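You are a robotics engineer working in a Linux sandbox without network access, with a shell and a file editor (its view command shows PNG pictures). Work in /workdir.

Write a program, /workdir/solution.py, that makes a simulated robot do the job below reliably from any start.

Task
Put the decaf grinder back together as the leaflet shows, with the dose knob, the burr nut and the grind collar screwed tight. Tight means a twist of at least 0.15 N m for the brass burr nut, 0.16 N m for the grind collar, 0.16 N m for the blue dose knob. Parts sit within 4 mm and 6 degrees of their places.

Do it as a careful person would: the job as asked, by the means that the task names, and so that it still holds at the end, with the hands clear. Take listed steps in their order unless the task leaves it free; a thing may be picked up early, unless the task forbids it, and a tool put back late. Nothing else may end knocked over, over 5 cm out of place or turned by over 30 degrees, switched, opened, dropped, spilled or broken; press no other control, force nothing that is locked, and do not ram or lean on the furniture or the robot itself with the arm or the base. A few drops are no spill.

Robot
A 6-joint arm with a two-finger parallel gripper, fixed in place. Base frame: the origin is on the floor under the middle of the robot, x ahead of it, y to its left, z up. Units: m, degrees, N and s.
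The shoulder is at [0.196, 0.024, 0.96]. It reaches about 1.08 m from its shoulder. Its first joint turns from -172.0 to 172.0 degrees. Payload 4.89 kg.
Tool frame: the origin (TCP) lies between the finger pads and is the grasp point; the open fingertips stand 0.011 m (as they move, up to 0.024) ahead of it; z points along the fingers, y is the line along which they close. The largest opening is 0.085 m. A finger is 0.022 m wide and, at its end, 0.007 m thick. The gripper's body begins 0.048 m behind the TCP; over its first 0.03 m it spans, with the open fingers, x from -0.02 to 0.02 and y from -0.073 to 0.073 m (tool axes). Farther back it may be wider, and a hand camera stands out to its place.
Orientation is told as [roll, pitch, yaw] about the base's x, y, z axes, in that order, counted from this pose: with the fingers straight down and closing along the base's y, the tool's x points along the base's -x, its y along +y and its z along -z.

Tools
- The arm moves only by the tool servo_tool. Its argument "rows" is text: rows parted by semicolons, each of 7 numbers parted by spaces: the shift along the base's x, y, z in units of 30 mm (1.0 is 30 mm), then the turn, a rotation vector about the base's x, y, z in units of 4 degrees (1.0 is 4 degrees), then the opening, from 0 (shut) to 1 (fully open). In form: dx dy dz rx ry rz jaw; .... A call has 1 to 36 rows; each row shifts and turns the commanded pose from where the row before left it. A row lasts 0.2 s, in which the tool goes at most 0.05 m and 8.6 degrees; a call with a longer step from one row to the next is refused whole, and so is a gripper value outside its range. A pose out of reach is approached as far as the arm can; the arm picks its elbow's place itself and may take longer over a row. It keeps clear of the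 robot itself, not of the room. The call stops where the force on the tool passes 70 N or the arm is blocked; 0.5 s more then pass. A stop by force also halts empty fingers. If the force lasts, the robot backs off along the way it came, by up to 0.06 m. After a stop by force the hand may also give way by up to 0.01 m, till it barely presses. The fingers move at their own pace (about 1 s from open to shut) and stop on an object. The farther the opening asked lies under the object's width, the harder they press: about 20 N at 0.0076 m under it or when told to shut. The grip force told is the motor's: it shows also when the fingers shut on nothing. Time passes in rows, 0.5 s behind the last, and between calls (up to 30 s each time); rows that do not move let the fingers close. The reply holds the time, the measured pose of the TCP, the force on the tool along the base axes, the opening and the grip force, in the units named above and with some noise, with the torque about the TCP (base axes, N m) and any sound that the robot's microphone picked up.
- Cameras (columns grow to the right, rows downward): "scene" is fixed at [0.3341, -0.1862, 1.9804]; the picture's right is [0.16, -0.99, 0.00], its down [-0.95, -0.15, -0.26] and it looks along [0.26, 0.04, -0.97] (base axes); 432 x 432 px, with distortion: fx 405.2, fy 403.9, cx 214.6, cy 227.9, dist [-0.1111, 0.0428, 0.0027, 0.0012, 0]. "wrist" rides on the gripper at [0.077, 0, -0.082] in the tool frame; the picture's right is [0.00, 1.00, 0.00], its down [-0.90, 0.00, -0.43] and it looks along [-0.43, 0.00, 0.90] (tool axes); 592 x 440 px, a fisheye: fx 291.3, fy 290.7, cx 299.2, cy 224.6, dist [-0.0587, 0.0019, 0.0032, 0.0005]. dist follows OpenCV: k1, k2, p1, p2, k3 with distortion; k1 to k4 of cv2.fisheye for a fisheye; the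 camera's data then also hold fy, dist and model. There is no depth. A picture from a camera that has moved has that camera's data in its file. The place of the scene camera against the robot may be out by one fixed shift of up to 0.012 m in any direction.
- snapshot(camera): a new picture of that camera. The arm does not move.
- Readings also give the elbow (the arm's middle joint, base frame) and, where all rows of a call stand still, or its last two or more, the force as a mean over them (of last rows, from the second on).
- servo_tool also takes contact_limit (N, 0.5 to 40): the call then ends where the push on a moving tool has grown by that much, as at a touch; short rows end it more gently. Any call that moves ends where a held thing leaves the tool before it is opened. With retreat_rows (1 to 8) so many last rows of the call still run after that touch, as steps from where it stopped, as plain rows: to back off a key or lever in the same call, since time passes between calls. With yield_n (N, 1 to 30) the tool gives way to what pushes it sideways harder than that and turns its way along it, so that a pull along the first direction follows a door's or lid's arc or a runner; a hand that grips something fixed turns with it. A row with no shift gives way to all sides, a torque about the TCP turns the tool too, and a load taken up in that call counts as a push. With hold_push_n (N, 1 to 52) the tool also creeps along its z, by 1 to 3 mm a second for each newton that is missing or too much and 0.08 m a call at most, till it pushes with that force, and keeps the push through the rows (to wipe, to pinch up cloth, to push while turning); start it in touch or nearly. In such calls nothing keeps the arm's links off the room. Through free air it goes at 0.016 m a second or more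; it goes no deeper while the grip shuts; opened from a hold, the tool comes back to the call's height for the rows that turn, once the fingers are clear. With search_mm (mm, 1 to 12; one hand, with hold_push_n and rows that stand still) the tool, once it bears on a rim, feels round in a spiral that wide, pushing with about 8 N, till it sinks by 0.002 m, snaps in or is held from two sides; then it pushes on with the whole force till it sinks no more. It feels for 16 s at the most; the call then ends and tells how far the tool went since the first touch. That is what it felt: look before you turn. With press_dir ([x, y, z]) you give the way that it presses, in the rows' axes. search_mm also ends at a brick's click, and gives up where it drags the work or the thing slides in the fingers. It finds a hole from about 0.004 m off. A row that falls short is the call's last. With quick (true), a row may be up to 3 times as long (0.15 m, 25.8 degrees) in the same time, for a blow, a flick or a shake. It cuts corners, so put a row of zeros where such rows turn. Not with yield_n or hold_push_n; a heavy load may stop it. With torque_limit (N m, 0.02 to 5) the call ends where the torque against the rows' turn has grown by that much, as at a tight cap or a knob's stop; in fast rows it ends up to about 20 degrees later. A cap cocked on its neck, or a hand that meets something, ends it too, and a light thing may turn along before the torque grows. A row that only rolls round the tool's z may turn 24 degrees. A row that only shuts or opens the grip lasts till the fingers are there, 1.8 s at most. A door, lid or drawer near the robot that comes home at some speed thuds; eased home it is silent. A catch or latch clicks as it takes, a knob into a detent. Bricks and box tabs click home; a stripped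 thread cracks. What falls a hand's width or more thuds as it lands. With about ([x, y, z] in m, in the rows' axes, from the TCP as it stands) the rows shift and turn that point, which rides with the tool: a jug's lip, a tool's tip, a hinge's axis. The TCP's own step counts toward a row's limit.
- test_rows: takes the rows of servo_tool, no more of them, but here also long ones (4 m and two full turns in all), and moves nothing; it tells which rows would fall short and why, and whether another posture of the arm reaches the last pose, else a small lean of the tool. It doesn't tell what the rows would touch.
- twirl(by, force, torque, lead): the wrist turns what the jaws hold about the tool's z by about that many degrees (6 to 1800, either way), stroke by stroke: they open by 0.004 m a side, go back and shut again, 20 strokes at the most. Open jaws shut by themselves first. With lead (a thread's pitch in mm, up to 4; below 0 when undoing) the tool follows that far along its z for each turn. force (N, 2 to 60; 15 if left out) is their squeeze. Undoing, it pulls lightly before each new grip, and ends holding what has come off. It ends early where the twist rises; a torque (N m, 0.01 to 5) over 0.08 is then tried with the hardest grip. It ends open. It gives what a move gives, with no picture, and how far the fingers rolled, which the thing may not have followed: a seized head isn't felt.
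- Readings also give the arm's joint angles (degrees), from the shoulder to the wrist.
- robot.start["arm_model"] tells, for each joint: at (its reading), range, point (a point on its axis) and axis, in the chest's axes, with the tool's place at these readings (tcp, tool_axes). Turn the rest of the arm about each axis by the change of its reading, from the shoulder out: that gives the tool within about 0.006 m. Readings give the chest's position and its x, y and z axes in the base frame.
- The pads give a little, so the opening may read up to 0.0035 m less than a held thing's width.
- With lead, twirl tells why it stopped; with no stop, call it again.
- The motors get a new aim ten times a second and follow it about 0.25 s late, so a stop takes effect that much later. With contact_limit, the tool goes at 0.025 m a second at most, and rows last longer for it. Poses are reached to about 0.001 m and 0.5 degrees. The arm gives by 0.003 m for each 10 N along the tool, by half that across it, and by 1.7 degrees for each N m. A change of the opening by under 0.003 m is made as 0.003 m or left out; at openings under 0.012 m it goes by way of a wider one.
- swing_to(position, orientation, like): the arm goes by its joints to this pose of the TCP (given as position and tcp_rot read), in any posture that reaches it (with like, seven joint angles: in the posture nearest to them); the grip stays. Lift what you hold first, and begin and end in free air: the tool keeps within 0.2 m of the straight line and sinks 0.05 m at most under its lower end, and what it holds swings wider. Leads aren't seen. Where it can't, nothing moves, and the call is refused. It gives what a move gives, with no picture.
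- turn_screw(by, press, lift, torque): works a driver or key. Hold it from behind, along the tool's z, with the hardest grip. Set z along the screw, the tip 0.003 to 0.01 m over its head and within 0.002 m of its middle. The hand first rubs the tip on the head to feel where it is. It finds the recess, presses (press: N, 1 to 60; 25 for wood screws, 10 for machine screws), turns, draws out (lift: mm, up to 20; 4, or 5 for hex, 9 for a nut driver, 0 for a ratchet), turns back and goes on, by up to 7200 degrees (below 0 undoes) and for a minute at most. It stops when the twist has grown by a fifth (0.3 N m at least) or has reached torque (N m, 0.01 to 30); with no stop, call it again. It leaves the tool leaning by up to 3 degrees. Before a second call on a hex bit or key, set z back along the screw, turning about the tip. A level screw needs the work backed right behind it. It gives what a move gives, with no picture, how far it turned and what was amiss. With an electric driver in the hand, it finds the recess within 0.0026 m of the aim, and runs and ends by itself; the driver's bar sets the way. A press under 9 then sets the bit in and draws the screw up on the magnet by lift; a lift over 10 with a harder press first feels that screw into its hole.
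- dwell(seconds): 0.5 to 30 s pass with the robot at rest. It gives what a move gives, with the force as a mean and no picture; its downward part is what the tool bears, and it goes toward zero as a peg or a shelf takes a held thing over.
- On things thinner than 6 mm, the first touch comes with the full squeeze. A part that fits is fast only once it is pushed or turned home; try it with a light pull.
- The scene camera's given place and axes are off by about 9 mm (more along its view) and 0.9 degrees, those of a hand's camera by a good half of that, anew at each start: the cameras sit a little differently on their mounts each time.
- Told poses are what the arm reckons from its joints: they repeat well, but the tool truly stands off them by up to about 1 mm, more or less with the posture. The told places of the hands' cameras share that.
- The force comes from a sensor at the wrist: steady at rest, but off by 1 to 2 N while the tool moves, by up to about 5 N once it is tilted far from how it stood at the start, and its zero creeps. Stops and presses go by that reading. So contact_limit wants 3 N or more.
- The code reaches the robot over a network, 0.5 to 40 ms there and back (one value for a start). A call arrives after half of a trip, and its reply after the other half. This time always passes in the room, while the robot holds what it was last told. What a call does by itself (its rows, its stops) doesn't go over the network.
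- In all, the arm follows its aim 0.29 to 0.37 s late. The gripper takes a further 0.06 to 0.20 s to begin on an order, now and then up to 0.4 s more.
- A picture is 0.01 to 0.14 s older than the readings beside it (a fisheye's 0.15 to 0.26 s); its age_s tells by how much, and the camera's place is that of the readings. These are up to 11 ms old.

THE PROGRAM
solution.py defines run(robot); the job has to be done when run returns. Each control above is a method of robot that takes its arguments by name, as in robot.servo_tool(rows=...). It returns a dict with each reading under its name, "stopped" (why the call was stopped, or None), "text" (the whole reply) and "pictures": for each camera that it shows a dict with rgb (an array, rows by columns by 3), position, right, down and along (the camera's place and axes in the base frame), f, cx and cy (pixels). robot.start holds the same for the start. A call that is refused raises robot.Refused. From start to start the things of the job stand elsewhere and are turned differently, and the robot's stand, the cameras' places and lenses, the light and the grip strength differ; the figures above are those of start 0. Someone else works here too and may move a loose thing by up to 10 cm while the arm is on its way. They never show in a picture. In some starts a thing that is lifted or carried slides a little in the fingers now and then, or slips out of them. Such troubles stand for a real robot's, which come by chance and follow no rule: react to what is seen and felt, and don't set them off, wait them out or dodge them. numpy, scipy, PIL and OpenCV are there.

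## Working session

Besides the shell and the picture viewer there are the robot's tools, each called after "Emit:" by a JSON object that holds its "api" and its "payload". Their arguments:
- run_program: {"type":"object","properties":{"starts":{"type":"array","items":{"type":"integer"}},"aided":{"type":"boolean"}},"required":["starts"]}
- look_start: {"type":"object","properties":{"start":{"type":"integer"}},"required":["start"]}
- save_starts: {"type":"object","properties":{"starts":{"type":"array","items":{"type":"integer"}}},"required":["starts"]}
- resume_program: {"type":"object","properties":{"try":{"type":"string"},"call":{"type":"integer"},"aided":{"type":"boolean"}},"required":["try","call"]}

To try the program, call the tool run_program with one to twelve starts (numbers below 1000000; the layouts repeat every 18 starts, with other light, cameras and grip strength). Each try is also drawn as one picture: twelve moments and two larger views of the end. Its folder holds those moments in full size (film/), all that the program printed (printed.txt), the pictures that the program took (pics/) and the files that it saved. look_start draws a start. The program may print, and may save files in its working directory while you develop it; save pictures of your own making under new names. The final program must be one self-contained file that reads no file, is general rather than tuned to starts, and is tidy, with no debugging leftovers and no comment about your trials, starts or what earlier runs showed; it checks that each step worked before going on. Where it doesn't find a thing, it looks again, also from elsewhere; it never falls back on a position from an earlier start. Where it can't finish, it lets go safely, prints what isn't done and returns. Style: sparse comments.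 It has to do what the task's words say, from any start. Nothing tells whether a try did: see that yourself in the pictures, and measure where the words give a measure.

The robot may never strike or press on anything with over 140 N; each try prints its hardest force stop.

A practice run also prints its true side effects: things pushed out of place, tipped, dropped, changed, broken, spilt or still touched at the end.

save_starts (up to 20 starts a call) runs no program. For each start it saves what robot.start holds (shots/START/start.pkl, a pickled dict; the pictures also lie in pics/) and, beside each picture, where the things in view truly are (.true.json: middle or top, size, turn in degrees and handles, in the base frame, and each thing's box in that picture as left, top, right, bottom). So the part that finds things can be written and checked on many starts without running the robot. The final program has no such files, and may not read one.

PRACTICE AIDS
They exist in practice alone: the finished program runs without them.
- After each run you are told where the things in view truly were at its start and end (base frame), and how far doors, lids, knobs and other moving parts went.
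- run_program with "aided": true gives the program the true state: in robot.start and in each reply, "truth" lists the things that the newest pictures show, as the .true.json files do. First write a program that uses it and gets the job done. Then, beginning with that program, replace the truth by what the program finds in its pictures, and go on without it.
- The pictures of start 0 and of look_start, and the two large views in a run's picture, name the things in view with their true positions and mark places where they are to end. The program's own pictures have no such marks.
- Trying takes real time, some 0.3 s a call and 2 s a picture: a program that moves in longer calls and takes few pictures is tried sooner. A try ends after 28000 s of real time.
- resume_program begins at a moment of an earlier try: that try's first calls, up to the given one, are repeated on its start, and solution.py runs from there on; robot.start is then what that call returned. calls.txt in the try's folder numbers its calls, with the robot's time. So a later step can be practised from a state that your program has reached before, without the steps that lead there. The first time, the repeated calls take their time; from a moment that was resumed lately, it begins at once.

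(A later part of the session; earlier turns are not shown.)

```bash
cd /workdir && cat src/47_scene.py src/50_arm.py src/55_hand.py
```

```text
SUPPORTS = {'board': ('pin', 'spring'), 'stand': ('hopper',)}
BY_SIZE = (('board', 'pan', 'ring', 'doser lid', 'burr', 'carrier', 'collar', 'hopper', 'hopper lid', 'star'),
           ('stand', 'sweeper', 'knob', 'nut', 'pin', 'guard'), ('spring',))
# The tilts at which a thing can lie on its side.
TILTS = {'hopper': (60.5,), 'spring': (90,), 'pin': (90,), 'knob': (90,), 'nut': (90,), 'ring': (90,),
         'guard': (90, 108.5)}
FLOORS = {'board': 8 * MM, 'grinder': 18 * MM}
TABLE_X, TABLE_Y = (-0.29, 0.34), (-0.59, 0.59)


def kind_of(name):
    return name.rstrip(' 123')


def ways_to_rest(kind, tilt):
    """The poses in which a thing rests on the table at a tilt, about the origin."""
    shape = SHAPES[kind]
    period = PERIODS.get(kind, 1) if tilt == 0 else 180 if len(shape.solids) == 1 else 360
    step = min(math.degrees(4.5 * MM / shape.radius), 15) * (2 if tilt and shape.radius > 30 * MM else 1)
    return [Pose(R=spin(UP, yaw)) * resting(shape, tilt) for yaw in np.arange(0, period, step)]


def footprint(points):
    return cv2.convexHull(np.float32(points[:, :2]))


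def inside(outline, p):
    """How far a point lies inside a footprint."""
    return cv2.pointPolygonTest(outline, tuple(p[:2]), True)


class Thing:
    def __init__(self, kind, pose, loose=True):
        self.kind, self.shape, self.pose, self.loose = kind, SHAPES[kind], pose, loose

    @property
    def centre(self):
        return self.pose(self.shape.middle)

    @property
    def corners(self):
        return self.pose(self.shape.corners)

    def distance(self, P):
        return self.shape.distance((P - self.pose.p) @ self.pose.R)

    def clashes(self, other):
        """Whether the two take up the same room, by more than a rough find explains."""
        if self.kind in SUPPORTS.get(other.kind, ()) or other.kind in SUPPORTS.get(self.kind, ()):
            return False
        if other.kind in FLOORS or not other.loose:
            return other.distance(self.pose(self.shape.skin)).min() < -3 * MM
        return any(inside(footprint(a.corners), b.centre) > -0.8 * inside(footprint(b.corners), b.centre)
                   for a, b in ((self, other), (other, self)))


class Scene:
    """Where the things stand, as far as is known."""

    def __init__(self, grinder):
        self.frame, self.table = grinder, grinder.p[2]
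        self.things = {kind: Thing(kind, grinder, loose=False) for kind in ('grinder', 'leaflet')}
        x, y = np.meshgrid(np.arange(-0.26, 0.14, 0.02), np.arange(-0.58, 0.58, 0.02))
        self.tabletop = grinder(np.c_[x.ravel(), y.ravel(), 0 * x.ravel()])

    def distances(self, points, radii, skip=(), within=0.025):
        """How far some balls are from each of the things that they come near."""
        found = {}
        for name, thing in self.things.items():
            near = np.linalg.norm(points - thing.centre, axis=1) - radii < thing.shape.radius + within
            if name not in skip and near.any():
                found[name] = min(within, (thing.distance(points[near]) - radii[near]).min())
        return found

    def floor(self, p):
        """The height of the table, the board or the grinder's plate under a point."""
        for name, height in FLOORS.items():
            thing = self.things.get(name)
            if thing and inside(footprint(thing.pose(thing.shape.solids[0].hull)), p) > -2 * MM:
                return self.table + height
        return self.table

    def mask(self, view, skip=(), above=0.0):
        """Closes the parts of a picture that show known things, as far as they rise above a height."""
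        covered = np.zeros_like(view.free)
        for name, thing in self.things.items():
            if name not in skip and name != 'leaflet':
                solids = thing.shape.solids[name in SUPPORTS:]
                view.paint([k for k in solids if thing.pose(k.hull)[:, 2].max() > above], thing.pose, covered)
        view.open = view.free * (1 - cv2.dilate(covered, np.ones((3, 3), np.uint8)))

    def unmask(self, view, name, thing=None):
        """Closes the parts of a picture where other things may hide this one."""
        heights = (thing or self.things[name]).corners[:, 2]
        self.mask(view, [name], above=heights.max() + 15 * MM if heights.min() > self.table + 14 * MM else 0)

    def examine(self, kind, pose, views, trust=0.0):
        """How well a thing that rests about so shows in the views, and its better pose."""
        shape = SHAPES[kind]
        middle, bottom = pose(shape.middle), pose(shape.corners)[:, 2].min()
        floor = self.table if kind in SUPPORTS else bottom if bottom > self.table + 0.05 else self.floor(middle)
        views = best_views(views, pose(thinned(shape.corners, 60)))
        if not views:
            return 0.0, pose
        if kind == 'spring':
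            spot = Pose((*middle[:2], floor), self.frame.R)
            return match_outline(shape, 'coil', [spot * k for tilt in (0, 90) for k in ways_to_rest(kind, tilt)], views)
        levels = (floor, floor + 5 * MM) if kind == 'hopper' and pose.tilt < 10 else (floor,)
        poses = [refine(shape, pose.moved((z - bottom) * UP), views) for z in levels]
        if kind not in PERIODS and pose.tilt < 10:
            poses = [Pose(k.p, self.frame.R) for k in poses]
        return max(((likeness(shape, k, views, trust), k) for k in poses), key=lambda found: found[0])

    def find(self, names, views, xs=TABLE_X, ys=TABLE_Y, plate=False):
        """Looks for things on a patch of the table, or on the plate too; the large ones first, to mask them."""
        for kinds in BY_SIZE:
            for count in (3, 8):
                wanted = [name for name in names if kind_of(name) in kinds and name not in self.things]
                if wanted:
                    for view in views:
                        self.mask(view, above=self.table + 20 * MM * plate)
                    sweep = Sweep(views, self.frame, xs, ys)
                    self.admit(wanted, [found for kind in sorted(set(map(kind_of, wanted)))
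                                        for found in self.propose(kind, sweep, count, plate)])

    def propose(self, kind, sweep, count, plate):
        groups = [[0, 90]] if kind == 'spring' else [[tilt] for tilt in (0, *TILTS.get(kind, ()))]
        levels = [0] + [FLOORS['board']] * (kind in SUPPORTS['board']) + [FLOORS['grinder']] * plate
        for tilts in groups:
            poses = [lifted(pose, z) for tilt in tilts for pose in ways_to_rest(kind, tilt) for z in levels]
            for rough, pose in sweep.candidates(SHAPES[kind], poses, count + 3 * (kind == 'spring')):
                score, pose = self.examine(kind, pose, sweep.views)
                yield score * rough - 0.08 if kind == 'spring' else score, Thing(kind, pose)

    def admit(self, names, found):
        for score, thing in sorted(found, key=lambda pair: -pair[0]):
            name = next((n for n in names if kind_of(n) == thing.kind and n not in self.things), None)
            printed = self.things['leaflet'].distance(thing.centre) < -25 * MM
            if name and score > 0.38 and not printed:
                if not any(thing.clashes(other) for n, other in self.things.items() if n != 'leaflet'):
                    thing.score = score
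                    self.things[name] = thing
SHOULDER = vec(0.06, 0, 0.96)
TWIST_RANGE = 168


class Posture:
    """How the arm stands, elbow up, for a pose of the tool."""
    UPPER, FORE = 0.425, 0.392

    def __init__(self, tool):
        self.wrist, self.axis = tool.p - 0.242 * tool.axis, tool.axis
        out = (self.wrist - SHOULDER) * (1, 1, 0)
        self.bearing = heading(out) - math.degrees(math.asin(0.134 / max(norm(out), 0.134)))
        self.ahead, self.side = toward(self.bearing), toward(self.bearing + 90)
        back = unit(np.cross(self.side, tool.axis))
        self.knuckle = self.wrist + 0.1 * back
        self.span = math.hypot((self.knuckle - SHOULDER) @ self.ahead, self.knuckle[2] - SHOULDER[2])
        self.twist = math.degrees(math.atan2(np.cross(tool.R[:, 0], back) @ tool.axis, back @ tool.R[:, 0]))
        self.in_reach = 0.15 < self.span < self.UPPER + self.FORE - 0.008
        self.sound = self.in_reach and abs(self.twist) < TWIST_RANGE and abs(self.side @ tool.axis) < 0.9

    def balls(self):
        """Centres and radii of balls that cover the forearm and the wrist."""
        end = self.knuckle - 0.127 * self.side
        cosine = (self.UPPER ** 2 + self.span ** 2 - self.FORE ** 2) / (2 * self.UPPER * self.span)
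        rise = math.asin((end[2] - SHOULDER[2]) / self.span) + math.acos(np.clip(cosine, -1, 1))
        elbow = SHOULDER + self.UPPER * (math.cos(rise) * self.ahead + math.sin(rise) * UP)
        centres = [*np.linspace(elbow, end, 8), (end + self.knuckle) / 2, self.knuckle, self.wrist,
                   self.wrist + 0.06 * self.axis]
        return np.array(centres), np.array([48] * 7 + [60, 50, 62, 60, 46]) * MM


def within_reach(pose):
    """The pose, drawn toward the shoulder until the arm reaches it."""
    for _ in range(100):
        posture = Posture(pose)
        if posture.in_reach:
            break
        pose = pose.moved(posture.ahead * math.copysign(5 * MM, 0.5 - posture.span))
    return pose


def split_turn(R):
    """A tool orientation as the rotation vector that tips it and the yaw before that."""
    tip = unit(np.cross(-UP, R[:, 2])) * math.radians(angle_between(-UP, R[:, 2]))
    return tip, heading((cv2.Rodrigues(-tip)[0] @ R @ FINGERS_DOWN)[:, 0])


def blend(a, b):
    """The degrees of turn from pose a to b, and the tool's axes at any share of it; the wrist stays within its range."""
    tips, yaws = [], []
    for pose in (a, b):
        (tip, yaw), posture = split_turn(pose.R), Posture(pose)
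        tips.append(tip)
        yaws.append(posture.bearing + posture.twist + wrap(yaw - posture.bearing - posture.twist))
    swing = math.degrees(norm(tips[1] - tips[0])) + abs(yaws[1] - yaws[0])
    return swing, lambda t: (cv2.Rodrigues(tips[0] + t * (tips[1] - tips[0]))[0]
                             @ tool_axes(yaws[0] + t * (yaws[1] - yaws[0])))


def between(a, b, step=0.048, turn=8.0):
    """Poses that lead straight from a to b."""
    swing, axes = blend(a, b)
    n = max(1, math.ceil(norm(b.p - a.p) / step), math.ceil(swing / turn))
    return [Pose(a.p + t * (b.p - a.p), axes(t)) for t in np.arange(1, n + 1) / n]


def backed(tool, distance):
    return tool.moved(-distance * tool.axis)


def lifted(pose, height):
    return pose.moved(height * UP)
STILL = np.zeros(6)


def row(shift=(0, 0, 0), turn=(0, 0, 0)):
    return np.r_[np.asarray(shift) / 0.03, np.asarray(turn) / 4]


class Hand:
    """Moves the tool and takes its pictures."""

    def __init__(self, robot):
        self.robot, self.reading = robot, robot.start
        self.jaw, self.mount = 1.0, Pose()
        self.from_camera = told_camera(robot.start['pictures']['wrist']).inv() * self.pose

    @property
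    def pose(self):
        R = Rotation.from_euler('xyz', self.reading['tcp_rot'], degrees=True).as_matrix()
        return Pose(self.reading['position'], R @ FINGERS_DOWN)

    @property
    def gap(self):
        return self.reading['finger_gap']

    @property
    def span(self):
        """The widest that the fingers stand or are about to."""
        return max(self.gap, self.jaw * FULL_GAP)

    def look(self):
        picture = self.robot.snapshot(camera='wrist')['pictures']['wrist']
        return View(picture, told_camera(picture) * self.from_camera, self.gap, self.mount)

    def send(self, rows, **options):
        """Runs the rows; returns why they stopped, if they did."""
        for i in range(0, len(rows), 36):
            text = '; '.join(' '.join(f'{v:.5f}' for v in (*r, self.jaw)) for r in rows[i:i + 36])
            self.reading = self.robot.servo_tool(rows=text, **options)
            if self.reading['stopped']:
                break
        return self.reading['stopped']

    def move(self, *poses, step=0.048, rest=3):
        rows, last = [], self.pose
        for pose in poses:
            if rows and angle_between(rows[-1][:3], pose.p - last.p) > 60:
                rows.append(STILL)
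            for now in between(last, pose, step):
                rows.append(row(now.p - last.p, Rotation.from_matrix(now.R @ last.R.T).as_rotvec(degrees=True)))
                last = now
        return self.send(rows + [STILL] * rest)

    def shift(self, by, step=0.02, rest=0, **options):
        n = max(1, math.ceil(norm(by) / step))
        return self.send([row(by / n)] * n + [STILL] * rest, **options)

    def settle(self, pose, point, tolerance=0.35 * MM):
        """Brings the tool to a pose despite the joints' friction; point, in the tool frame, matters most."""
        for _ in range(5):
            miss = pose(point) - self.pose(point)
            turn = Rotation.from_matrix(pose.R @ self.pose.R.T).magnitude()
            if norm(miss[:2]) < tolerance and abs(miss[2]) < 1.5 * MM and turn < math.radians(0.5):
                return None
            stopped = self.move(pose, step=0.01, rest=1)
            if stopped:
                return stopped

    def set_gap(self, gap):
        self.jaw = float(np.clip(gap / FULL_GAP, 0, 1))
        return self.send([STILL])

    def twirl(self, **options):
        """Turns what is between the fingers; returns how far they rolled and why they stopped, if they did."""
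        self.reading = self.robot.twirl(**options)
        self.jaw = self.gap / FULL_GAP
        return self.reading.get('fingers rolled', 0.0), self.reading['stopped'] or ''
```

```bash
cd /workdir && cat src/60_plan.py src/70_work.py
```

```text
class Hold:
    """Where a part is gripped, in mm: a point between the pads, the height that the fingertips come down to, the
    width, and the radius of the wall for parts that are pinched by their wall."""

    def __init__(self, anchor, tips, width, wall=0.0):
        self.anchor, self.depth = vec(*anchor) * MM, (anchor[2] - tips) * MM
        self.width, self.wall = width * MM, wall * MM
        self.wide, self.free = self.width + 14 * MM, self.width + 8 * MM


HOLDS = {
    'pan': Hold((-57, 0, 16), 9, 22),
    'star': Hold((0, 0, 20), 14.5, 22),
    'sweeper': Hold((0, 0, 10), 5, 22),
    'knob': Hold((0, 0, 7), 3, 25),
    'ring': Hold((0, 0, 52), 42, 3, wall=45.5),
    'doser lid': Hold((0, 0, 21), 13.5, 20),
    'burr': Hold((0, 0, 20), 14.5, 22),
    'nut': Hold((0, 0, 7), 3, 20),
    'spring': Hold((0, 0, 8), 4, 11),
    'carrier': Hold((0, 0, 44), 33, 41),
    'collar': Hold((0, 0, 50), 41.5, 54),
    'pin': Hold((0, 0, 37), 30, 14),
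    'hopper': Hold((0, 0, 90), 80, 3, wall=53.3),
    'guard': Hold((0, 0, 50), 40, 12),
    'hopper lid': Hold((0, 0, 21), 13.5, 20),
}
PAD_HALF = 11 * MM
LEANS = (0, 15, -15, 22, 30, -30, 45, -45, -52, 60, -60)
OFFSETS = ((0, 0), (5, 0), (-5, 0), (0, 5))
CELL = 0.01
GRID = np.stack(np.meshgrid(np.arange(-0.32, 0.42, CELL), np.arange(-0.62, 0.62, CELL)), -1)


def grips(thing, square=False):
    """Tool poses that hold a thing where it rests, each with its cost; square ones lie along its axis."""
    hold, pose = HOLDS[thing.kind], thing.pose
    floor = thing.corners[:, 2].min()
    if pose.tilt > 20:
        yaws = (heading(pose.axis), heading(-pose.axis))
    else:
        yaws = pose.yaw + np.arange(0, 360, 180 if thing.kind == 'pan' else 15)
    ways = itertools.product(yaws, LEANS[:1] if square else LEANS, OFFSETS[:1] if square else OFFSETS,
                             (-1, 1) if hold.wall else (0,))
    for yaw, lean, (slide, rise), side in ways:
        R, sign = tool_axes(yaw, lean), math.copysign(1, lean)
        anchor = pose(hold.anchor) + side * hold.wall * R[:, 1]
        corner = anchor + toward(yaw) * (slide * MM - sign * PAD_HALF * math.cos(math.radians(2 * lean)))
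        corner[2] = max(anchor[2] - hold.depth, floor + 1.5 * MM) + rise * MM
        if corner[2] < anchor[2] - 1.5 * MM:
            tool = Pose(corner - R @ vec(sign * PAD_HALF, 0, tip_reach(hold.width)), R)
            slant = angle_between(tool.axis, -pose.axis)
            yield (abs(lean) + slant * (3 if hold.wall else 1)) / 8 + (abs(slide) + rise) * 0.8, tool


def cheapest_walk(cost, a, b):
    """The rows and columns of the cheapest walk over a grid from cell a to cell b."""
    cells = np.arange(cost.size).reshape(cost.shape)
    steps = ((cells[:-1], cells[1:], 1), (cells[:, :-1], cells[:, 1:], 1),
             (cells[:-1, :-1], cells[1:, 1:], 1.41), (cells[1:, :-1], cells[:-1, 1:], 1.41))
    i, j, length = np.hstack([[p.ravel(), q.ravel(), np.full(p.size, k)] for p, q, k in steps])
    i, j = i.astype(int), j.astype(int)
    graph = sparse.csr_matrix((length * (cost.flat[i] + cost.flat[j]), (i, j)), shape=(cost.size,) * 2)
    onward = dijkstra(graph, directed=False, indices=cells[b], return_predecessors=True)[1]
    walk = [cells[a]]
    while walk[-1] != cells[b]:
        walk.append(onward[walk[-1]])
    return np.unravel_index(walk, cost.shape)


def turning(a, b):
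    """A cost for rolling the wrist from one pose to another."""
    twist = Posture(b).twist
    return abs(twist - Posture(a).twist) / 60 + (abs(twist) / 120) ** 2


class Planner:
    """Chooses grips and routes that keep the arm, the hand and its load clear of the things around."""

    def __init__(self, scene):
        self.scene = scene

    def gaps(self, tool, gap, skip=(), load=None):
        """The distance from each thing nearby, and from the table."""
        points, radii = hand_balls(round(gap / MM))
        centres, sizes = Posture(tool).balls()
        carried = np.zeros((0, 3)) if load is None else load.pose(thinned(load.shape.skin, 400))
        P = np.vstack([tool(points), centres, tool(carried)])
        r = np.r_[radii, sizes, np.zeros(len(carried))]
        return self.scene.distances(P, r, skip), (P[:, 2] - r).min() - self.scene.table

    def strain(self, tools, gaps, least, skip=()):
        """A cost for the tightness of some poses; infinite if one can't be taken."""
        worst = collections.defaultdict(lambda: 1.0)
        if not all(Posture(tool).sound for tool in tools):
            return math.inf
        for tool, gap in zip(tools, gaps):
            distances, height = self.gaps(tool, gap, skip)
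            for name, distance in distances.items():
                worst[name] = min(worst[name], distance)
            if height < 0.8 * MM or any(d < least for name, d in distances.items() if name != 'leaflet'):
                return math.inf
        leaflet = max(0.0, -worst.pop('leaflet', 0.0)) / MM
        return leaflet / 4 + sum(max(0.0, 12 - distance / MM) ** 2 for distance in worst.values()) / 15

    def picking(self, name, grip):
        thing = self.scene.things[name]
        hold = HOLDS[thing.kind]
        tools = [backed(grip, d) for d in (0, 0.02, 0.045)]
        tools += [within_reach(backed(grip, 0.1)), within_reach(lifted(grip, 0.03))]
        hand = hand_balls(round(hold.wide / MM))
        closing = grip(hand[0] + (0, 0, tip_reach(hold.width) - tip_reach(hold.wide)))
        if min((thing.distance(P) - hand[1]).min() for P in (closing, tools[1](hand[0]))) < 0.8 * MM:
            return math.inf
        return self.strain(tools, [hold.wide] * 5, 2 * MM, skip=[name])

    def placing(self, name, tools, load):
        """The cost of taking the load through the tool poses, and of letting go at the last."""
        hold = HOLDS[load.kind]
        leave = [backed(tools[-1], d) for d in (0, 0.02, 0.05)]
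        cost = self.strain(leave + tools[::-1], [hold.free] * 3 + [hold.width] * len(tools), 0.8 * MM, skip=[name])
        for a, b in zip(tools[:-2], tools[1:-1]):
            for tool in between(a, b, step=0.015):
                if cost < math.inf and min(self.gaps(tool, hold.width, [name], load)[0].values(), default=1) < 2.5 * MM:
                    return math.inf
        return cost

    def best_path(self, name, load, grip, paths, bound=math.inf, known=None):
        """The cost and the path, out of some with their costs, that suit a grip best; no path if none is under bound."""
        best, known = (bound, None), {} if known is None else known
        for cost, path in paths if bound > 0 else ():
            tools = [pose * load.pose.inv() for pose in path]
            cost += turning(grip, tools[-1]) + angle_between(tools[-1].axis, -UP) / 15
            if cost < best[0]:
                key = tuple(np.round(np.r_[tools[0].p, tools[-1].p, tools[-1].R.ravel() / 20] / MM))
                if key not in known:
                    known[key] = self.placing(name, tools, load)
                if cost + known[key] < best[0]:
                    best = (cost + known[key], path)
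        return best

    def choose(self, name, paths, start, square=False):
        """The best grip on a thing and the path to put it down by, or None."""
        thing, known = self.scene.things[name], {}
        best, tried = (math.inf, None), 0
        options = [(cost + turning(start, grip), grip) for cost, grip in grips(thing, square) if Posture(grip).sound]
        for cost, grip in sorted(options, key=lambda option: option[0]):
            if cost >= best[0] or tried > 12:
                break
            tried += best[1] is not None
            cost += self.picking(name, grip)
            if cost < best[0]:
                load = Thing(thing.kind, grip.inv() * thing.pose)
                extra, path = self.best_path(name, load, grip, paths, best[0] - cost, known)
                if path:
                    best = (cost + extra, (grip, path))
        return best[1]

    def detours(self, name, thing):
        """Lists of paths to free spots on the table, where a part can be taken anew: upright, or else as it lies."""
        ring = np.array([toward(a) for a in range(0, 360, 30)] + [vec(0, 0)]) * thing.shape.radius * 0.8 + 5 * MM * UP
        ranked = []
        for p in self.scene.tabletop:
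            x, y, _ = self.scene.frame.inv()(p)
            if 0.42 < norm((p - SHOULDER)[:2]) < 0.8 and x > -0.24 + thing.shape.radius and abs(y) < 0.5:
                distances = self.scene.distances(p + ring, np.zeros(len(ring)), [name], 0.12)
                room = min(distances.values(), default=0.12)
                if room > 10 * MM:
                    ranked.append((norm(p - thing.centre) - 10 * min(room, 0.06) - 4 * distances.get('grinder', 0.12), p))
        spots = []
        for _, p in sorted(ranked, key=lambda pair: pair[0]):
            if len(spots) < 3 and all(norm(p - other) > 0.08 for other in spots):
                spots.append(p)
        for rest in (Pose(), resting(thing.shape, thing.pose.tilt))[:1 + (thing.pose.tilt > 20)]:
            fussy = thing.kind == 'pan' or rest.tilt > 20
            for spot in spots:
                goals = [(a, Pose(spot, spin(UP, heading(spot - SHOULDER) + a)) * rest) for a in range(-180, 180, 15)]
                yield [(fussy * abs(a) / 15, [lifted(goal, 0.02), goal]) for a, goal in goals]

    def vantage(self, thing, gap, ahead=0.055):
        """A pose, clear of everything and with the fingers somewhat ahead of a thing, from which the camera sees it."""
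        above = vec(*thing.centre[:2], max(self.scene.table + 0.15, thing.corners[:, 2].max() + 0.1))
        bearing = Posture(Pose(above, FINGERS_DOWN)).bearing
        ways = itertools.product(np.arange(0, 0.3, 0.04), (0, -45, 45, -90, 90))
        for rise, turn in sorted(ways, key=lambda way: way[0] + abs(way[1]) / 1500):
            tool = within_reach(Pose(above + ahead * toward(bearing + turn) + rise * UP, tool_axes(bearing + turn)))
            if self.clear([tool], gap, None, 20 * MM):
                return tool
        raise Trouble(f'the {thing.kind} cannot be looked at')

    def clear(self, poses, gap, load, margin, skip=()):
        """Whether the straight ways between the poses keep a margin from all things."""
        tools = poses[:1] + [tool for a, b in zip(poses, poses[1:]) for tool in between(a, b, step=0.025, turn=12)]
        return all(min(self.gaps(tool, gap, skip, load)[0].values(), default=1) > margin for tool in tools)

    def way_out(self, tool, gap):
        """The nearest pose, back along the fingers, from which the hand can rise straight up."""
        poses = [within_reach(backed(tool, back)) for back in (0, 0.03, 0.06, 0.1)]
        return next((k for k in poses if self.clear([k, within_reach(lifted(k, 0.15))], gap, None, 0, ['leaflet'])), tool)

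    def route(self, start, goal, gap, load):
        """Waypoints from the start to the goal."""
        if not load and self.clear([start, goal], gap, load, 8 * MM):
            return [goal]
        a, b = self.way_out(start, gap), self.way_out(goal, gap)
        hanging = max(k.p[2] - self.gaps(k, gap, load=load)[1] for k in (a, b))
        ways = [[within_reach(lifted(k, max(0.0, z - k.p[2]))) for k in (a, b)] for z in hanging + np.arange(0.12, 0.5, 0.02)]
        ways = [(18 * MM, way) for way in ways]
        if load:
            ways.insert(0, (7 * MM, self.low_way(a, b, gap, load)))
        for margin, way in ways:
            if self.clear(way, gap, load, margin):
                poses = [start, a, *way, b, goal]
                return [k for last, k in zip(poses, poses[1:-1]) if norm(k.p - last.p) > 2 * MM] + [goal]
        raise Trouble('there is no clear way for the hand')

    def headroom(self, tools, gap, load):
        """For each cell of the grid, how high the load's centre has to be for the hand and the load to pass."""
        relief = np.zeros(GRID.shape[:2], np.float32)
        for thing in self.scene.things.values():
            for solid in thing.shape.solids:
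                P = self.scene.frame.inv()(thing.pose(solid.hull))
                cells = cv2.convexHull(np.int32(np.round((P[:, :2] - GRID[0, 0]) / CELL)))
                relief = np.maximum(relief, cv2.fillConvexPoly(0 * relief, cells, float(P[:, 2].max())))
        points, radii = hand_balls(round(gap / MM))
        balls = []
        for tool in tools:
            wrist, sizes = (k[-3:] for k in Posture(tool).balls())
            P = np.vstack([tool(points), wrist, tool(load.corners)]) - tool(load.centre)
            r = np.r_[radii, sizes, np.zeros(len(load.corners))]
            balls.append([np.hypot(P[:, 0], P[:, 1]) + r, r - P[:, 2]])
        reach, depth = np.hstack(balls)
        disks = [(k, cv2.getStructuringElement(cv2.MORPH_ELLIPSE, (2 * k + 7,) * 2)) for k in range(int(reach.max() / CELL) + 1)]
        return np.max([cv2.dilate(relief, disk) + depth[reach >= k * CELL].max() for k, disk in disks], axis=0) + 14 * MM

    def low_way(self, a, b, gap, load):
        """Waypoints that keep a load as near the bare table as the things on it allow, so that it cannot fall far."""
        frame, axes = self.scene.frame, blend(a, b)[1]
        need = self.headroom([a] + between(a, b, step=1, turn=25), gap, load)
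        ends = [frame.inv()(tool(load.centre)) for tool in (a, b)]
        brink = ramp(np.minimum(GRID[..., 0] - TABLE_X[0], TABLE_Y[1] - abs(GRID[..., 1])), 0.12, 0.0)
        cost = (1 + (need - need.min()) / 0.015) * (1 + 12 * brink)
        walk = cheapest_walk(cost, *[np.unravel_index(np.linalg.norm(GRID - p[:2], axis=2).argmin(), need.shape) for p in ends])
        P = np.c_[GRID[walk], ndimage.grey_closing(ndimage.maximum_filter1d(need[walk], 5), 9)]
        share = np.cumsum(1 / cost[walk]) / np.sum(1 / cost[walk])
        stops = [(vec(*p[:2], max(p[2], P[k, 2])), t) for p, k, t in zip(ends, (0, -1), (0, 1))]
        stops[1:1] = zip(P[2:-2:2], share[2:-2:2])
        return [within_reach(Pose(frame(p) - axes(t) @ load.centre, axes(t))) for p, t in stops]
TABLE_GUESS = 0.74
CARRY_STEP = 0.024


class Worker:
    """Finds loose things, picks them up and sets them down."""

    def __init__(self, robot):
        self.hand = Hand(robot)
        self.scene = self.planner = self.load = None
        self.grip_gap, self.unseen = 0.0, np.zeros(3)

    def note(self, *words, **values):
        pass

    def look(self):
        view = self.hand.look()
        view.find_white(self.scene.tabletop)
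        return view

    def travel(self, goal):
        route = self.planner.route(self.hand.pose, goal, self.hand.span, self.load)
        stopped = self.hand.move(*route, step=CARRY_STEP if self.load else 0.048)
        self.check_grip()
        if stopped or norm(self.hand.pose.p - goal.p) > 8 * MM:
            raise Trouble('the hand did not get where it was sent')

    def register(self):
        """Finds the grinder, and with it the camera's error on its mount; returns the pictures taken."""
        for y, yaw in ((-0.12, 0), (-0.4, -30), (0.15, 10), (-0.25, 20)):
            self.hand.move(Pose((0.62, y, 1.2), tool_axes(yaw)))
            views = [self.hand.look()]
            grinder = find_grinder(views[0], TABLE_GUESS)
            if grinder is None:
                continue
            for x, z, turn, lean in ((-60, 300, 90, 0), (-60, 300, 0, 0), (-60, 300, -90, 0), (-130, 260, 0, 20)):
                self.hand.move(within_reach(grinder * Pose(vec(x, 0, z) * MM, tool_axes(turn, lean))))
                views.append(self.hand.look())
            grinder, mount, share = calibrate(views, grinder)
            if share > 0.5:
                self.hand.mount, self.scene = mount, Scene(grinder)
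                self.planner = Planner(self.scene)
                for view in views:
                    view.camera = view.told * mount
                    view.find_white(self.scene.tabletop)
                return views[1:]
        raise GiveUp('the grinder was not found')

    def views_from(self, spots, height):
        """Pictures from above some spots, given in the grinder's frame."""
        views = []
        for x, y in spots:
            poses = (within_reach(self.scene.frame * Pose((x, y, z), tool_axes(0))) for z in np.arange(height, 0.5, 0.04))
            pose = next((k for k in poses if self.planner.clear([k], self.hand.span, None, 20 * MM)), None)
            if pose:
                self.travel(pose)
                views.append(self.look())
        return views

    def survey(self, names, views=(), shift=0.0, plate=False):
        spots = [(x + shift, y - shift) for x, y in ((-0.17, 0.13), (-0.17, 0.38), (0.05, 0.38), (0.05, 0.13),
                                                     (0.05, -0.13), (0.05, -0.38), (-0.17, -0.38), (-0.17, -0.13))]
        self.scene.find(names, [*views, *self.views_from(spots, 0.28)], plate=plate)

    def search(self, names, near):
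        """Looks for things again: around where they were, then all over the table."""
        for name in names:
            self.scene.things.pop(name, None)
        x, y, _ = self.scene.frame.inv()(near)
        views = self.views_from([(x + dx, y + dy) for dx, dy in ((-0.03, -0.09), (0.11, 0), (-0.03, 0.09))], 0.22)
        for plate in (False, True):
            self.scene.find(names, views, np.clip((x - 0.2, x + 0.2), *TABLE_X), np.clip((y - 0.2, y + 0.2), *TABLE_Y), plate)
        for shift, plate in ((0.0, False), (-0.04, True)):
            if any(name not in self.scene.things for name in names):
                self.survey(names, views, shift, plate)
        self.note('search', names, found={n: (self.scene.things[n].score, self.scene.things[n].pose.p, self.scene.things[n].pose.tilt) for n in names if n in self.scene.things})

    def sight(self, name, views):
        """Updates a loose thing's pose from pictures; false if the newest doesn't show it there.

        A faint likeness will do where the thing was missed before and has been found there again.
        """
        thing = self.scene.things[name]
        for view in views:
            self.scene.unmask(view, name)
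        score, pose = self.scene.examine(thing.kind, thing.pose, views if thing.kind == 'spring' else views[-1:], 0.6)
        self.note('sight', name, score=score, pose=pose, old=thing.pose)
        if score > 0.3:
            thing.pose = pose
            return True
        last, self.unseen = self.unseen, thing.centre
        return score > 0.1 and norm(last - thing.centre) < 3 * MM

    def strays(self, name, view):
        """The neighbours of a thing that the picture doesn't show where they were."""
        centre, gone = self.scene.things[name].centre, []
        for other, thing in self.scene.things.items():
            if thing.loose and other != name and other not in SUPPORTS and norm(thing.centre - centre) < 0.24:
                self.scene.unmask(view, other)
                if view.shows(thinned(thing.corners, 100)).mean() > 0.7 and unit(view.camera.p - thing.centre)[2] > 0.7:
                    score = self.scene.examine(thing.kind, thing.pose, [view], 0.6)[0]
                    self.note('stray', other, score=score)
                    if score < 0.2:
                        gone.append(other)
        return gone

    def inspect(self, name):
        """Looks at a thing and its neighbours from above, and searches for those that have been moved."""
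        searched = []
        for _ in range(4):
            if name not in self.scene.things:
                self.search([name], self.hand.pose.p)
            if name not in self.scene.things:
                raise GiveUp(f'the {name} was not found')
            thing = self.scene.things[name]
            views = []
            for ahead in (0.11, 0.0) if thing.kind == 'spring' else (0.055,):
                self.travel(self.planner.vantage(thing, self.hand.span, ahead))
                views.append(self.look())
            gone = [other for other in self.strays(name, views[-1]) if other not in searched]
            gone += [] if self.sight(name, views) else [name]
            if not gone:
                return views
            self.search(gone, thing.centre)
            searched += gone
        raise Trouble('it does not stay put')

    def pick(self, name, grip, views):
        """Closes the fingers on a thing, after a last look from just above it."""
        thing, hand = self.scene.things[name], self.hand
        hold, planned = HOLDS[thing.kind], thing.pose
        rise = thing.corners[:, 2].max() + 18 * MM - grip(vec(0, 0, tip_reach(hold.width)))[2]
        distance = rise / -grip.axis[2]
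        hand.jaw = hold.wide / FULL_GAP
        self.travel(within_reach(backed(grip, distance)))
        if (not self.sight(name, [*views, self.look()]) or norm(thing.pose(hold.anchor) - planned(hold.anchor)) > 6 * MM
                or abs(thing.pose.axis @ planned.axis) < 0.9):
            raise Trouble('it is not where it was')
        grip = thing.pose * planned.inv() * grip
        hand.settle(backed(grip, distance), vec(0, 0, 0.02), tolerance=0.7 * MM)
        if hand.shift(grip.axis * ((grip.p - hand.pose.p) @ grip.axis), step=5 * MM, rest=1, contact_limit=5):
            if norm(hand.pose.p - grip.p) > 4 * MM:
                raise Trouble('the fingers met something on their way')
            hand.shift(-1 * MM * grip.axis)
        hand.set_gap(0)
        if not max(hold.width - 4 * MM, hold.width / 2) < hand.gap < hold.width + 4 * MM:
            raise Trouble('the fingers missed it')
        view = self.look()
        self.scene.unmask(view, name)
        expected = thing.pose.moved(grip.R[:, 1] * ((view.tool.p - grip.p) @ grip.R[:, 1]))
        pose = expected if thing.kind == 'spring' else refine(thing.shape, expected, [view], (4, 3, 2, 1.5))
        self.note('gripped', name, pose=pose, old=expected, tool=view.tool)
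        self.load, self.grip_gap = Thing(thing.kind, view.tool.inv() * pose), hand.gap
        del self.scene.things[name]

    @property
    def held(self):
        """Where the load is."""
        return self.hand.pose * self.load.pose

    @property
    def gripping(self):
        return bool(self.load) and self.hand.gap > self.grip_gap - 2.5 * MM

    def holding_at(self, pose):
        """The tool's pose that puts the load at a pose."""
        return pose * self.load.pose.inv()

    def check_grip(self):
        if self.load and not self.gripping:
            raise Trouble('it slipped out of the fingers')

    def check_load(self):
        """Looks whether the load has slid in the fingers."""
        if self.load.kind != 'spring':
            view = self.look()
            pivot = view.tool(vec(0, 0, tip_reach(self.grip_gap) - 7 * MM))
            pose = sag(self.load.shape, view.tool * self.load.pose, view, pivot, view.tool.R[:, 1], self.load.kind in PERIODS)
            self.note('hover', self.load.kind, pose=pose, old=view.tool * self.load.pose)
            self.load.pose = view.tool.inv() * pose

    def lower(self, goal):
        """Lowers the load until it touches, at most to a little under a pose."""
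        self.hand.shift((goal.p[2] - self.held.p[2] - 5 * MM) * UP, step=5 * MM, contact_limit=4)
        self.check_grip()

    def set_down(self, name, path):
        self.travel(self.holding_at(path[0]))
        self.check_load()
        self.hand.settle(self.holding_at(path[0]), self.load.pose.p, tolerance=1 * MM)
        self.lower(path[-1])
        self.release(name, path[-1], loose=True)

    def put_aside(self, name):
        for paths in self.planner.detours(name, Thing(self.load.kind, self.held)):
            path = self.planner.best_path(name, self.load, self.hand.pose, paths)[1]
            if path:
                return self.set_down(name, path)
        raise GiveUp(f'there is no room to put the {name} down')

    def release(self, name, pose, loose):
        self.scene.things[name], self.load = Thing(self.load.kind, pose, loose), None
        self.withdraw(HOLDS[kind_of(name)].free)

    def withdraw(self, gap):
        self.hand.set_gap(gap)
        self.hand.move(within_reach(backed(self.hand.pose, 0.05)), step=0.02)
```

```bash
cd /workdir && cat src/80_job.py src/90_run.py dev/log.py dev/drop.py build.py
```

```text
class Step:
    """A step of the leaflet, in mm: the part, its seat and yaw in the grinder's frame, how far above the seat it meets
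    its guide, how far above it may be let go, the part that it is centred on, and the turns and pitch of its thread."""

    def __init__(self, name, seat, entry, yaw=0.0, slack=3.0, on=None, turns=0, pitch=0.0):
        self.name, self.kind, self.on = name, kind_of(name), on
        self.seat, self.entry, self.yaw, self.slack = vec(*seat) * MM, entry * MM, yaw, slack * MM
        self.turns, self.pitch, self.thread = turns, pitch, turns * pitch * MM


STEPS = [
    Step('pan', (-121, 0, 18), 4, slack=5),
    Step('star', (-120, 0, 95), 52, yaw=90),
    Step('sweeper', (-120, 0, 121), 26, yaw=90),
    Step('knob', (-120, 0, 137), 10, turns=6, pitch=1.25),
    Step('ring', (-120, 0, 95), 56),
    Step('doser lid', (-120, 0, 151.3), 5, on='ring'),
    Step('burr', (0, 0, 170.3), 37),
    Step('nut', (0, 0, 196), 11, turns=6, pitch=1.25),
    *[Step(f'spring {k + 1}', (*post[:2] / MM, 187.5), 23, slack=9) for k, post in enumerate(POSTS)],
    Step('carrier', (0, 0, 183.5), 27),
    Step('collar', (0, 0, 178), 60, turns=3, pitch=2.2),
    Step('pin', (0, -69, 150), 22),
    Step('hopper', (0, 0, 224), 13),
    Step('guard', (0, 0, 253), 72, on='hopper'),
    Step('hopper lid', (0, 0, 318.5), 5, on='hopper'),
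]
HOVER = 14 * MM
TIGHT = 0.24
ATTEMPTS = 8


class Job(Worker):
    """Works through the leaflet."""

    def seat(self, step, yaw=0.0):
        seat = self.scene.frame * Pose(step.seat, spin(UP, step.yaw + yaw))
        return Pose((*self.scene.things[step.on].pose.p[:2], seat.p[2]), seat.R) if step.on else seat

    def paths(self, step):
        """The ways, each with its cost, by which a part may come to its seat."""
        if step.kind == 'pan':
            seat = self.seat(step)
            over = lifted(seat, 12 * MM)
            entries = [(abs(a) / 30, over.moved(seat.R @ toward(a + 180) * 0.11)) for a in range(-90, 91, 30)]
            return [(cost, [lifted(entry, 0.02), entry, over, seat]) for cost, entry in entries]
        seats = [self.seat(step, yaw) for yaw in range(0, 360, PERIODS.get(step.kind, 15))]
        return [(drop / 2, [lifted(seat, step.entry + HOVER), lifted(seat, drop * MM + step.thread)])
                for seat in seats for drop in ((0, 4, 8) if step.kind == 'spring' else (0,))]

    def fetch(self, step):
        """Takes up a part so that it can go to its seat, by way of a roomier spot if need be; returns the path."""
        for _ in range(4):
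            views = self.inspect(step.name)
            thing = self.scene.things[step.name]
            choice = self.planner.choose(step.name, self.paths(step), self.hand.pose, square=bool(step.turns))
            if choice:
                self.pick(step.name, choice[0], views)
                return choice[1]
            detours = self.planner.detours(step.name, thing)
            choice = next(filter(None, (self.planner.choose(step.name, k, self.hand.pose) for k in detours)), None)
            if not choice:
                break
            self.pick(step.name, choice[0], views)
            self.set_down(step.name, choice[1])
        raise GiveUp(f'the {step.name} cannot be gripped where it is')

    def insert(self, step, path):
        """Takes the load along its path and down onto its seat or thread, feeling for the way in where it stands proud."""
        hand, goal = self.hand, path[-1]

        def height():
            return self.held.p[2] - goal.p[2]

        if not self.over_seat(step, self.held):
            self.travel(self.holding_at(path[0]))
            self.check_load()
            hand.move(*map(self.holding_at, path[1:-1] or path[:1]), step=0.02, rest=1)
        for reach in (4, 7):
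            hand.settle(self.holding_at(path[-2]), self.load.pose.p, tolerance=(0.6 if self.load.shape.radius > 0.05 else 0.35) * MM)
            self.lower(goal)
            self.note('lowered', step.name, height=height(), pose=self.held)
            if height() > (1.5 if step.turns else 2.5) * MM:
                hand.send([STILL] * 2, hold_push_n=8, search_mm=reach, press_dir=[0, 0, -1])
                self.check_grip()
                self.note('searched', step.name, height=height(), pose=self.held)
            if height() < step.slack:
                return
            hand.shift((path[-2].p[2] - self.held.p[2]) * UP, step=0.01, rest=3)
            self.check_grip()
            self.check_load()
        hand.move(*map(self.holding_at, path[-2::-1]), step=0.02)
        raise Trouble('it does not go down on its seat')

    def over_seat(self, step, pose):
        offset = pose.p - self.seat(step).p
        return norm(offset[:2]) < 15 * MM and offset[2] > -8 * MM

    def screw(self, step):
        """Screws the load down until the twist has risen to TIGHT; undoes it if that comes too soon."""
        hand, due, turned = self.hand, step.turns * 360, 0.0
        for force in (20, 20, 30, 40):
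            ahead = max(due - turned, 0)
            rolled, why = hand.twirl(by=min(ahead + 400, 1800), force=force, torque=TIGHT, lead=step.pitch if ahead else 0.1)
            turned += abs(rolled)
            self.note('twirled', step.name, rolled=rolled, why=why, pose=self.held)
            if 'rose to the torque' in why and turned > due - 400:
                return
        if turned < due - 400:
            hand.twirl(by=-min(turned + 540, 1800), force=40, lead=-step.pitch)
        hand.set_gap(0)
        if hand.shift((step.entry + HOVER) * UP, step=2 * MM, contact_limit=10) and self.gripping:
            self.release(step.name, self.seat(step), loose=False)
            raise GiveUp(f'the {step.name} is on its thread but not surely tight')
        raise Trouble('it does not take on its thread')

    def seen_at(self, step, seat):
        """The part's pose if a new picture shows it at about its seat."""
        shape, view = SHAPES[step.kind], self.look()
        self.scene.unmask(view, step.name, Thing(step.kind, seat))
        if step.kind == 'spring':
            score, pose = match_outline(shape, 'coil', [seat], [view], reach=3 * MM)
            self.note('seen', step.name, score=score, pose=pose, old=seat)
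            return seat if score > 0.62 else None
        pose = refine(shape, seat, [view])
        score = likeness(shape, pose, [view], 0.6)
        self.note('seen', step.name, score=score, pose=pose, old=seat)
        return pose if score > 0.27 else None

    def confirm(self, step, seat):
        """Looks whether a part that was felt to be home has stayed there."""
        def home(pose):
            turn = wrap(pose.yaw - seat.yaw) if step.kind in PERIODS else 0
            return norm(pose.p - seat.p) < step.slack and abs(turn) < 3.5

        placed = self.scene.things[step.name]
        pose = self.seen_at(step, seat)
        if not (pose and home(pose)):
            self.travel(self.planner.vantage(placed, self.hand.span))
            pose = self.seen_at(step, seat) or pose
        if pose is None:
            self.search([step.name], seat.p)
            if self.scene.things.setdefault(step.name, placed).loose:
                raise Trouble('it has not stayed on its seat')
        elif home(pose):
            placed.pose = pose
        elif not step.turns:
            self.scene.things[step.name] = Thing(step.kind, pose)
            raise Trouble('it sits off its place')

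    def recover(self, step):
        """Frees the hand after trouble, and finds a part that was lost."""
        if self.gripping:
            return self.put_aside(step.name)
        lost, self.load = self.load and self.held, None
        self.withdraw(HOLDS[step.kind].free if lost else HOLDS[step.kind].wide)
        if lost and self.over_seat(step, lost):
            seat = Pose(lifted(self.seat(step), step.thread).p, spin(UP, lost.yaw))
            pose = self.seen_at(step, seat)
            if pose:
                self.scene.things[step.name] = Thing(step.kind, pose)
                return None
        if lost:
            self.search([step.name], lost.p)

    def fit(self, step):
        """Does a step, starting it anew where it goes wrong."""
        troubled = False
        for _ in range(ATTEMPTS):
            try:
                if troubled:
                    self.recover(step)
                path = self.fetch(step)
                self.insert(step, path)
                if step.turns:
                    self.screw(step)
                seat = Pose(self.seat(step).p, path[-1].R)
                self.release(step.name, seat, loose=False)
                return self.confirm(step, seat)
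            except (Trouble, self.hand.robot.Refused) as trouble:
                print(f'{step.name}: {trouble}')
                troubled = True
        raise GiveUp(f'the {step.name} could not be fitted')

    def stand_clear(self, name):
        """Puts down what the hand still holds and takes the hand away from the grinder."""
        with contextlib.suppress(Trouble, GiveUp):
            if self.gripping:
                self.put_aside(name)
        if self.gripping:
            self.hand.shift(-0.3 * UP, step=5 * MM, contact_limit=4)
            self.release(name, self.held, loose=True)
        self.load = None
        with contextlib.suppress(Trouble):
            self.travel(within_reach(self.scene.frame * Pose((-0.2, -0.15, 0.42), tool_axes(0))))
def run(robot):
    job, left = Job(robot), list(STEPS)
    try:
        job.survey([*SUPPORTS, *(step.name for step in STEPS)], job.register())
        while left:
            job.fit(left[0])
            left.pop(0)
        print('The grinder is assembled.')
    except (GiveUp, Trouble, robot.Refused) as reason:
        print(f'Stopped: {reason}. Not done: {", ".join(step.name for step in left)}.')
    if job.scene:
        job.stand_clear(left[0].name if left else None)
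import pickle, time, os, sys, traceback
LOG = []
def r1(x, k=1000): return np.round(np.array(x) * k, 1).tolist()
class Spy:
    def __init__(s, robot, calls=0):
        s.r, s.start, s.Refused, s.calls, s.truth, s.time, s.loud = robot, robot.start, robot.Refused, calls, None, 0, False
    def __getattr__(s, name):
        def call(**k):
            r = getattr(s.r, name)(**k); s.calls += 1
            s.time = r.get('time_s', s.time)
            if name == 'snapshot':
                s.truth = r.get('truth'); s.picture = {k: v for k, v in r['pictures']['wrist'].items() if k != 'rgb'}
            else:
                known = ('time_s', 'position', 'tcp_rot', 'ft_force', 'ft_torque', 'finger_gap', 'gripper_force', 'joint angles', 'elbow', 'chest position', 'chest axes', 'mean force', "joints allow a turn about the tool's z of")
                extra = [l[:170] for l in r['text'].split('\n') if l.split(':')[0] not in known and l != r['stopped']]
                LOG.append(dict(what='call', call=s.calls, name=name, args={a: b for a, b in k.items() if a != 'rows'}, rows=k.get('rows', '').count(';') + 1, extra=extra, reading={a: b for a, b in r.items() if a not in ('truth', 'pictures', 'text')}))
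            return r
        return call
_look = Hand.look
def look(self):
    v = _look(self); s = self.robot
    LOG.append(dict(what='view', call=s.calls, time=s.time, picture=s.picture, tool=(v.tool.p, v.tool.R), gap=v.gap, truth=s.truth)); v.call = s.calls
    return v
Hand.look = look
def note(self, *words, **values):
    s = self.hand.robot
    LOG.append(dict(what='note', call=s.calls, time=s.time, words=words, values={k: (v.p, v.R) if isinstance(v, Pose) else v for k, v in values.items()}))
Worker.note = note
def freeze(job):
    return dict(mount=(job.hand.mount.p, job.hand.mount.R), cam=(job.hand.from_camera.p, job.hand.from_camera.R), jaw=job.hand.jaw, things={n: (t.kind, t.pose.p, t.pose.R, t.loose) for n, t in job.scene.things.items()})
def thaw(robot, state):
    job = Job.__new__(Job); h = job.hand = Hand.__new__(Hand)
    h.robot, h.reading, h.jaw, h.mount, h.from_camera = robot, robot.start, state['jaw'], Pose(*state['mount']), Pose(*state['cam'])
    job.scene = Scene(Pose(*state['things']['grinder'][1:3])); job.planner = Planner(job.scene); job.load = None; job.grip_gap = 0.0; job.unseen = np.zeros(3)
    job.scene.things = {n: Thing(k, Pose(p, R), l) for n, (k, p, R, l) in state['things'].items()}
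    return job
def checkpoint(job, name):
    s = job.hand.robot
    job.hand.send([STILL])
    LOG.append(dict(what='state', call=s.calls, time=s.time, name=name, state=freeze(job), position=job.hand.reading['position']))
    pickle.dump(LOG, open('log.pkl', 'wb'))
def resumed(robot):
    import glob
    if robot.start['time_s'] < 1: return None
    for f in sorted(glob.glob('../*/log.pkl'), reverse=True):
        if int(f[3:6]) < 9: break
        try: L = pickle.load(open(f, 'rb'))
        except Exception: continue
        for e in L:
            if e['what'] == 'state' and abs(e['time'] - robot.start['time_s']) < 3 and norm(np.array(e['position']) - robot.start['position']) < 0.002:
                LOG.append(dict(e)); return e
    raise RuntimeError('no state')
_fit = Job.fit
def fit(self, step):
    checkpoint(self, step.name)
    return _fit(self, step)
Job.fit = fit
_run = run
def run(robot):
    global Job, STEPS
    state = resumed(robot); spy = Spy(robot, state['call'] if state else 0); t0 = time.process_time()
    try:
        if state:
            job = thaw(spy, state['state']); left = STEPS[[s.name for s in STEPS].index(state['name']):]
            try:
                while left:
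                    job.fit(left[0]); left.pop(0)
                print('The grinder is assembled.')
            except (GiveUp, Trouble, robot.Refused) as reason:
                print('Stopped:', reason, left[0].name)
            job.stand_clear(left[0].name if left else None)
        else:
            _run(spy)
    except Exception:
        traceback.print_exc(file=sys.stdout)
    finally:
        pickle.dump(LOG, open('log.pkl', 'wb'))
        print('time', spy.time, 'calls', spy.calls, 'cpu', round(time.process_time() - t0))
# practice only: lets parts fall on purpose, to see where they land and whether they are recovered
import random
DROP = dict(armed=None, done=set(), job=None, rnd=None)
_insert = Job.insert
def insert(self, step, path):
    if DROP['rnd'] is None: DROP['rnd'] = random.Random(int(os.getcwd().split('start')[-1]))
    DROP['job'] = self
    DROP['armed'] = step if step.name not in DROP['done'] and DROP['rnd'].random() < DROP_SHARE else None
    DROP['done'].add(step.name)
    try: return _insert(self, step, path)
    finally: DROP['armed'] = None
Job.insert = insert
DROP_SHARE = 0.75
_send = Hand.send
def send(self, rows, **options):
    step, job, rnd = DROP['armed'], DROP['job'], DROP['rnd']
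    if not step or len(rows) < 8: return _send(self, rows, **options)
    DROP['armed'] = None
    P = job.scene.frame.inv()(job.held(job.load.shape.middle) + np.cumsum([r[:3] * 0.03 for r in rows], axis=0))
    near = [k for k, p in enumerate(P[:-3]) if k > 3 and -0.2 < p[0] < 0.17 and abs(p[1]) < 0.11]
    k = rnd.choice(near) - 2 if near and rnd.random() < 0.75 else rnd.randrange(2, min(len(rows) - 4, 22))
    jaws = [self.jaw] * k + [(job.grip_gap + 0.012) / FULL_GAP] * 3
    for i in range(0, k + 3, 36):
        self.reading = self.robot.servo_tool(rows='; '.join(' '.join(f'{v:.5f}' for v in (*r, j)) for r, j in zip(rows[i:i + 36], jaws[i:i + 36])))
        if self.reading['stopped']: break
    job.note('dropped', step.name, t=k * 0.2, pose=job.held)
    _send(self, [STILL])
    return 'dropped'
Hand.send = send
_fit2 = Job.fit
def fit(self, step):
    if step.on and step.on not in self.scene.things: return
    try: _fit2(self, step)
    except GiveUp as why:
        print('   FAILED', why); self.note('failed', step.name); self.load = None
        if step.name in self.scene.things and step.name in ('ring', 'hopper'): self.scene.things['lost ' + step.name] = self.scene.things.pop(step.name)
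Job.fit = fit
import sys, glob
parts = [open(f).read().strip('\n') for f in sorted(glob.glob('src/*.py'))] + [open(f).read().strip('\n') for f in sys.argv[1:]]
open('solution.py', 'w').write('\n\n\n'.join(parts) + '\n')
open('sol.py', 'w').write('\n\n\n'.join(open(f).read().strip('\n') for f in sorted(glob.glob('src/*.py'))) + '\n')
```

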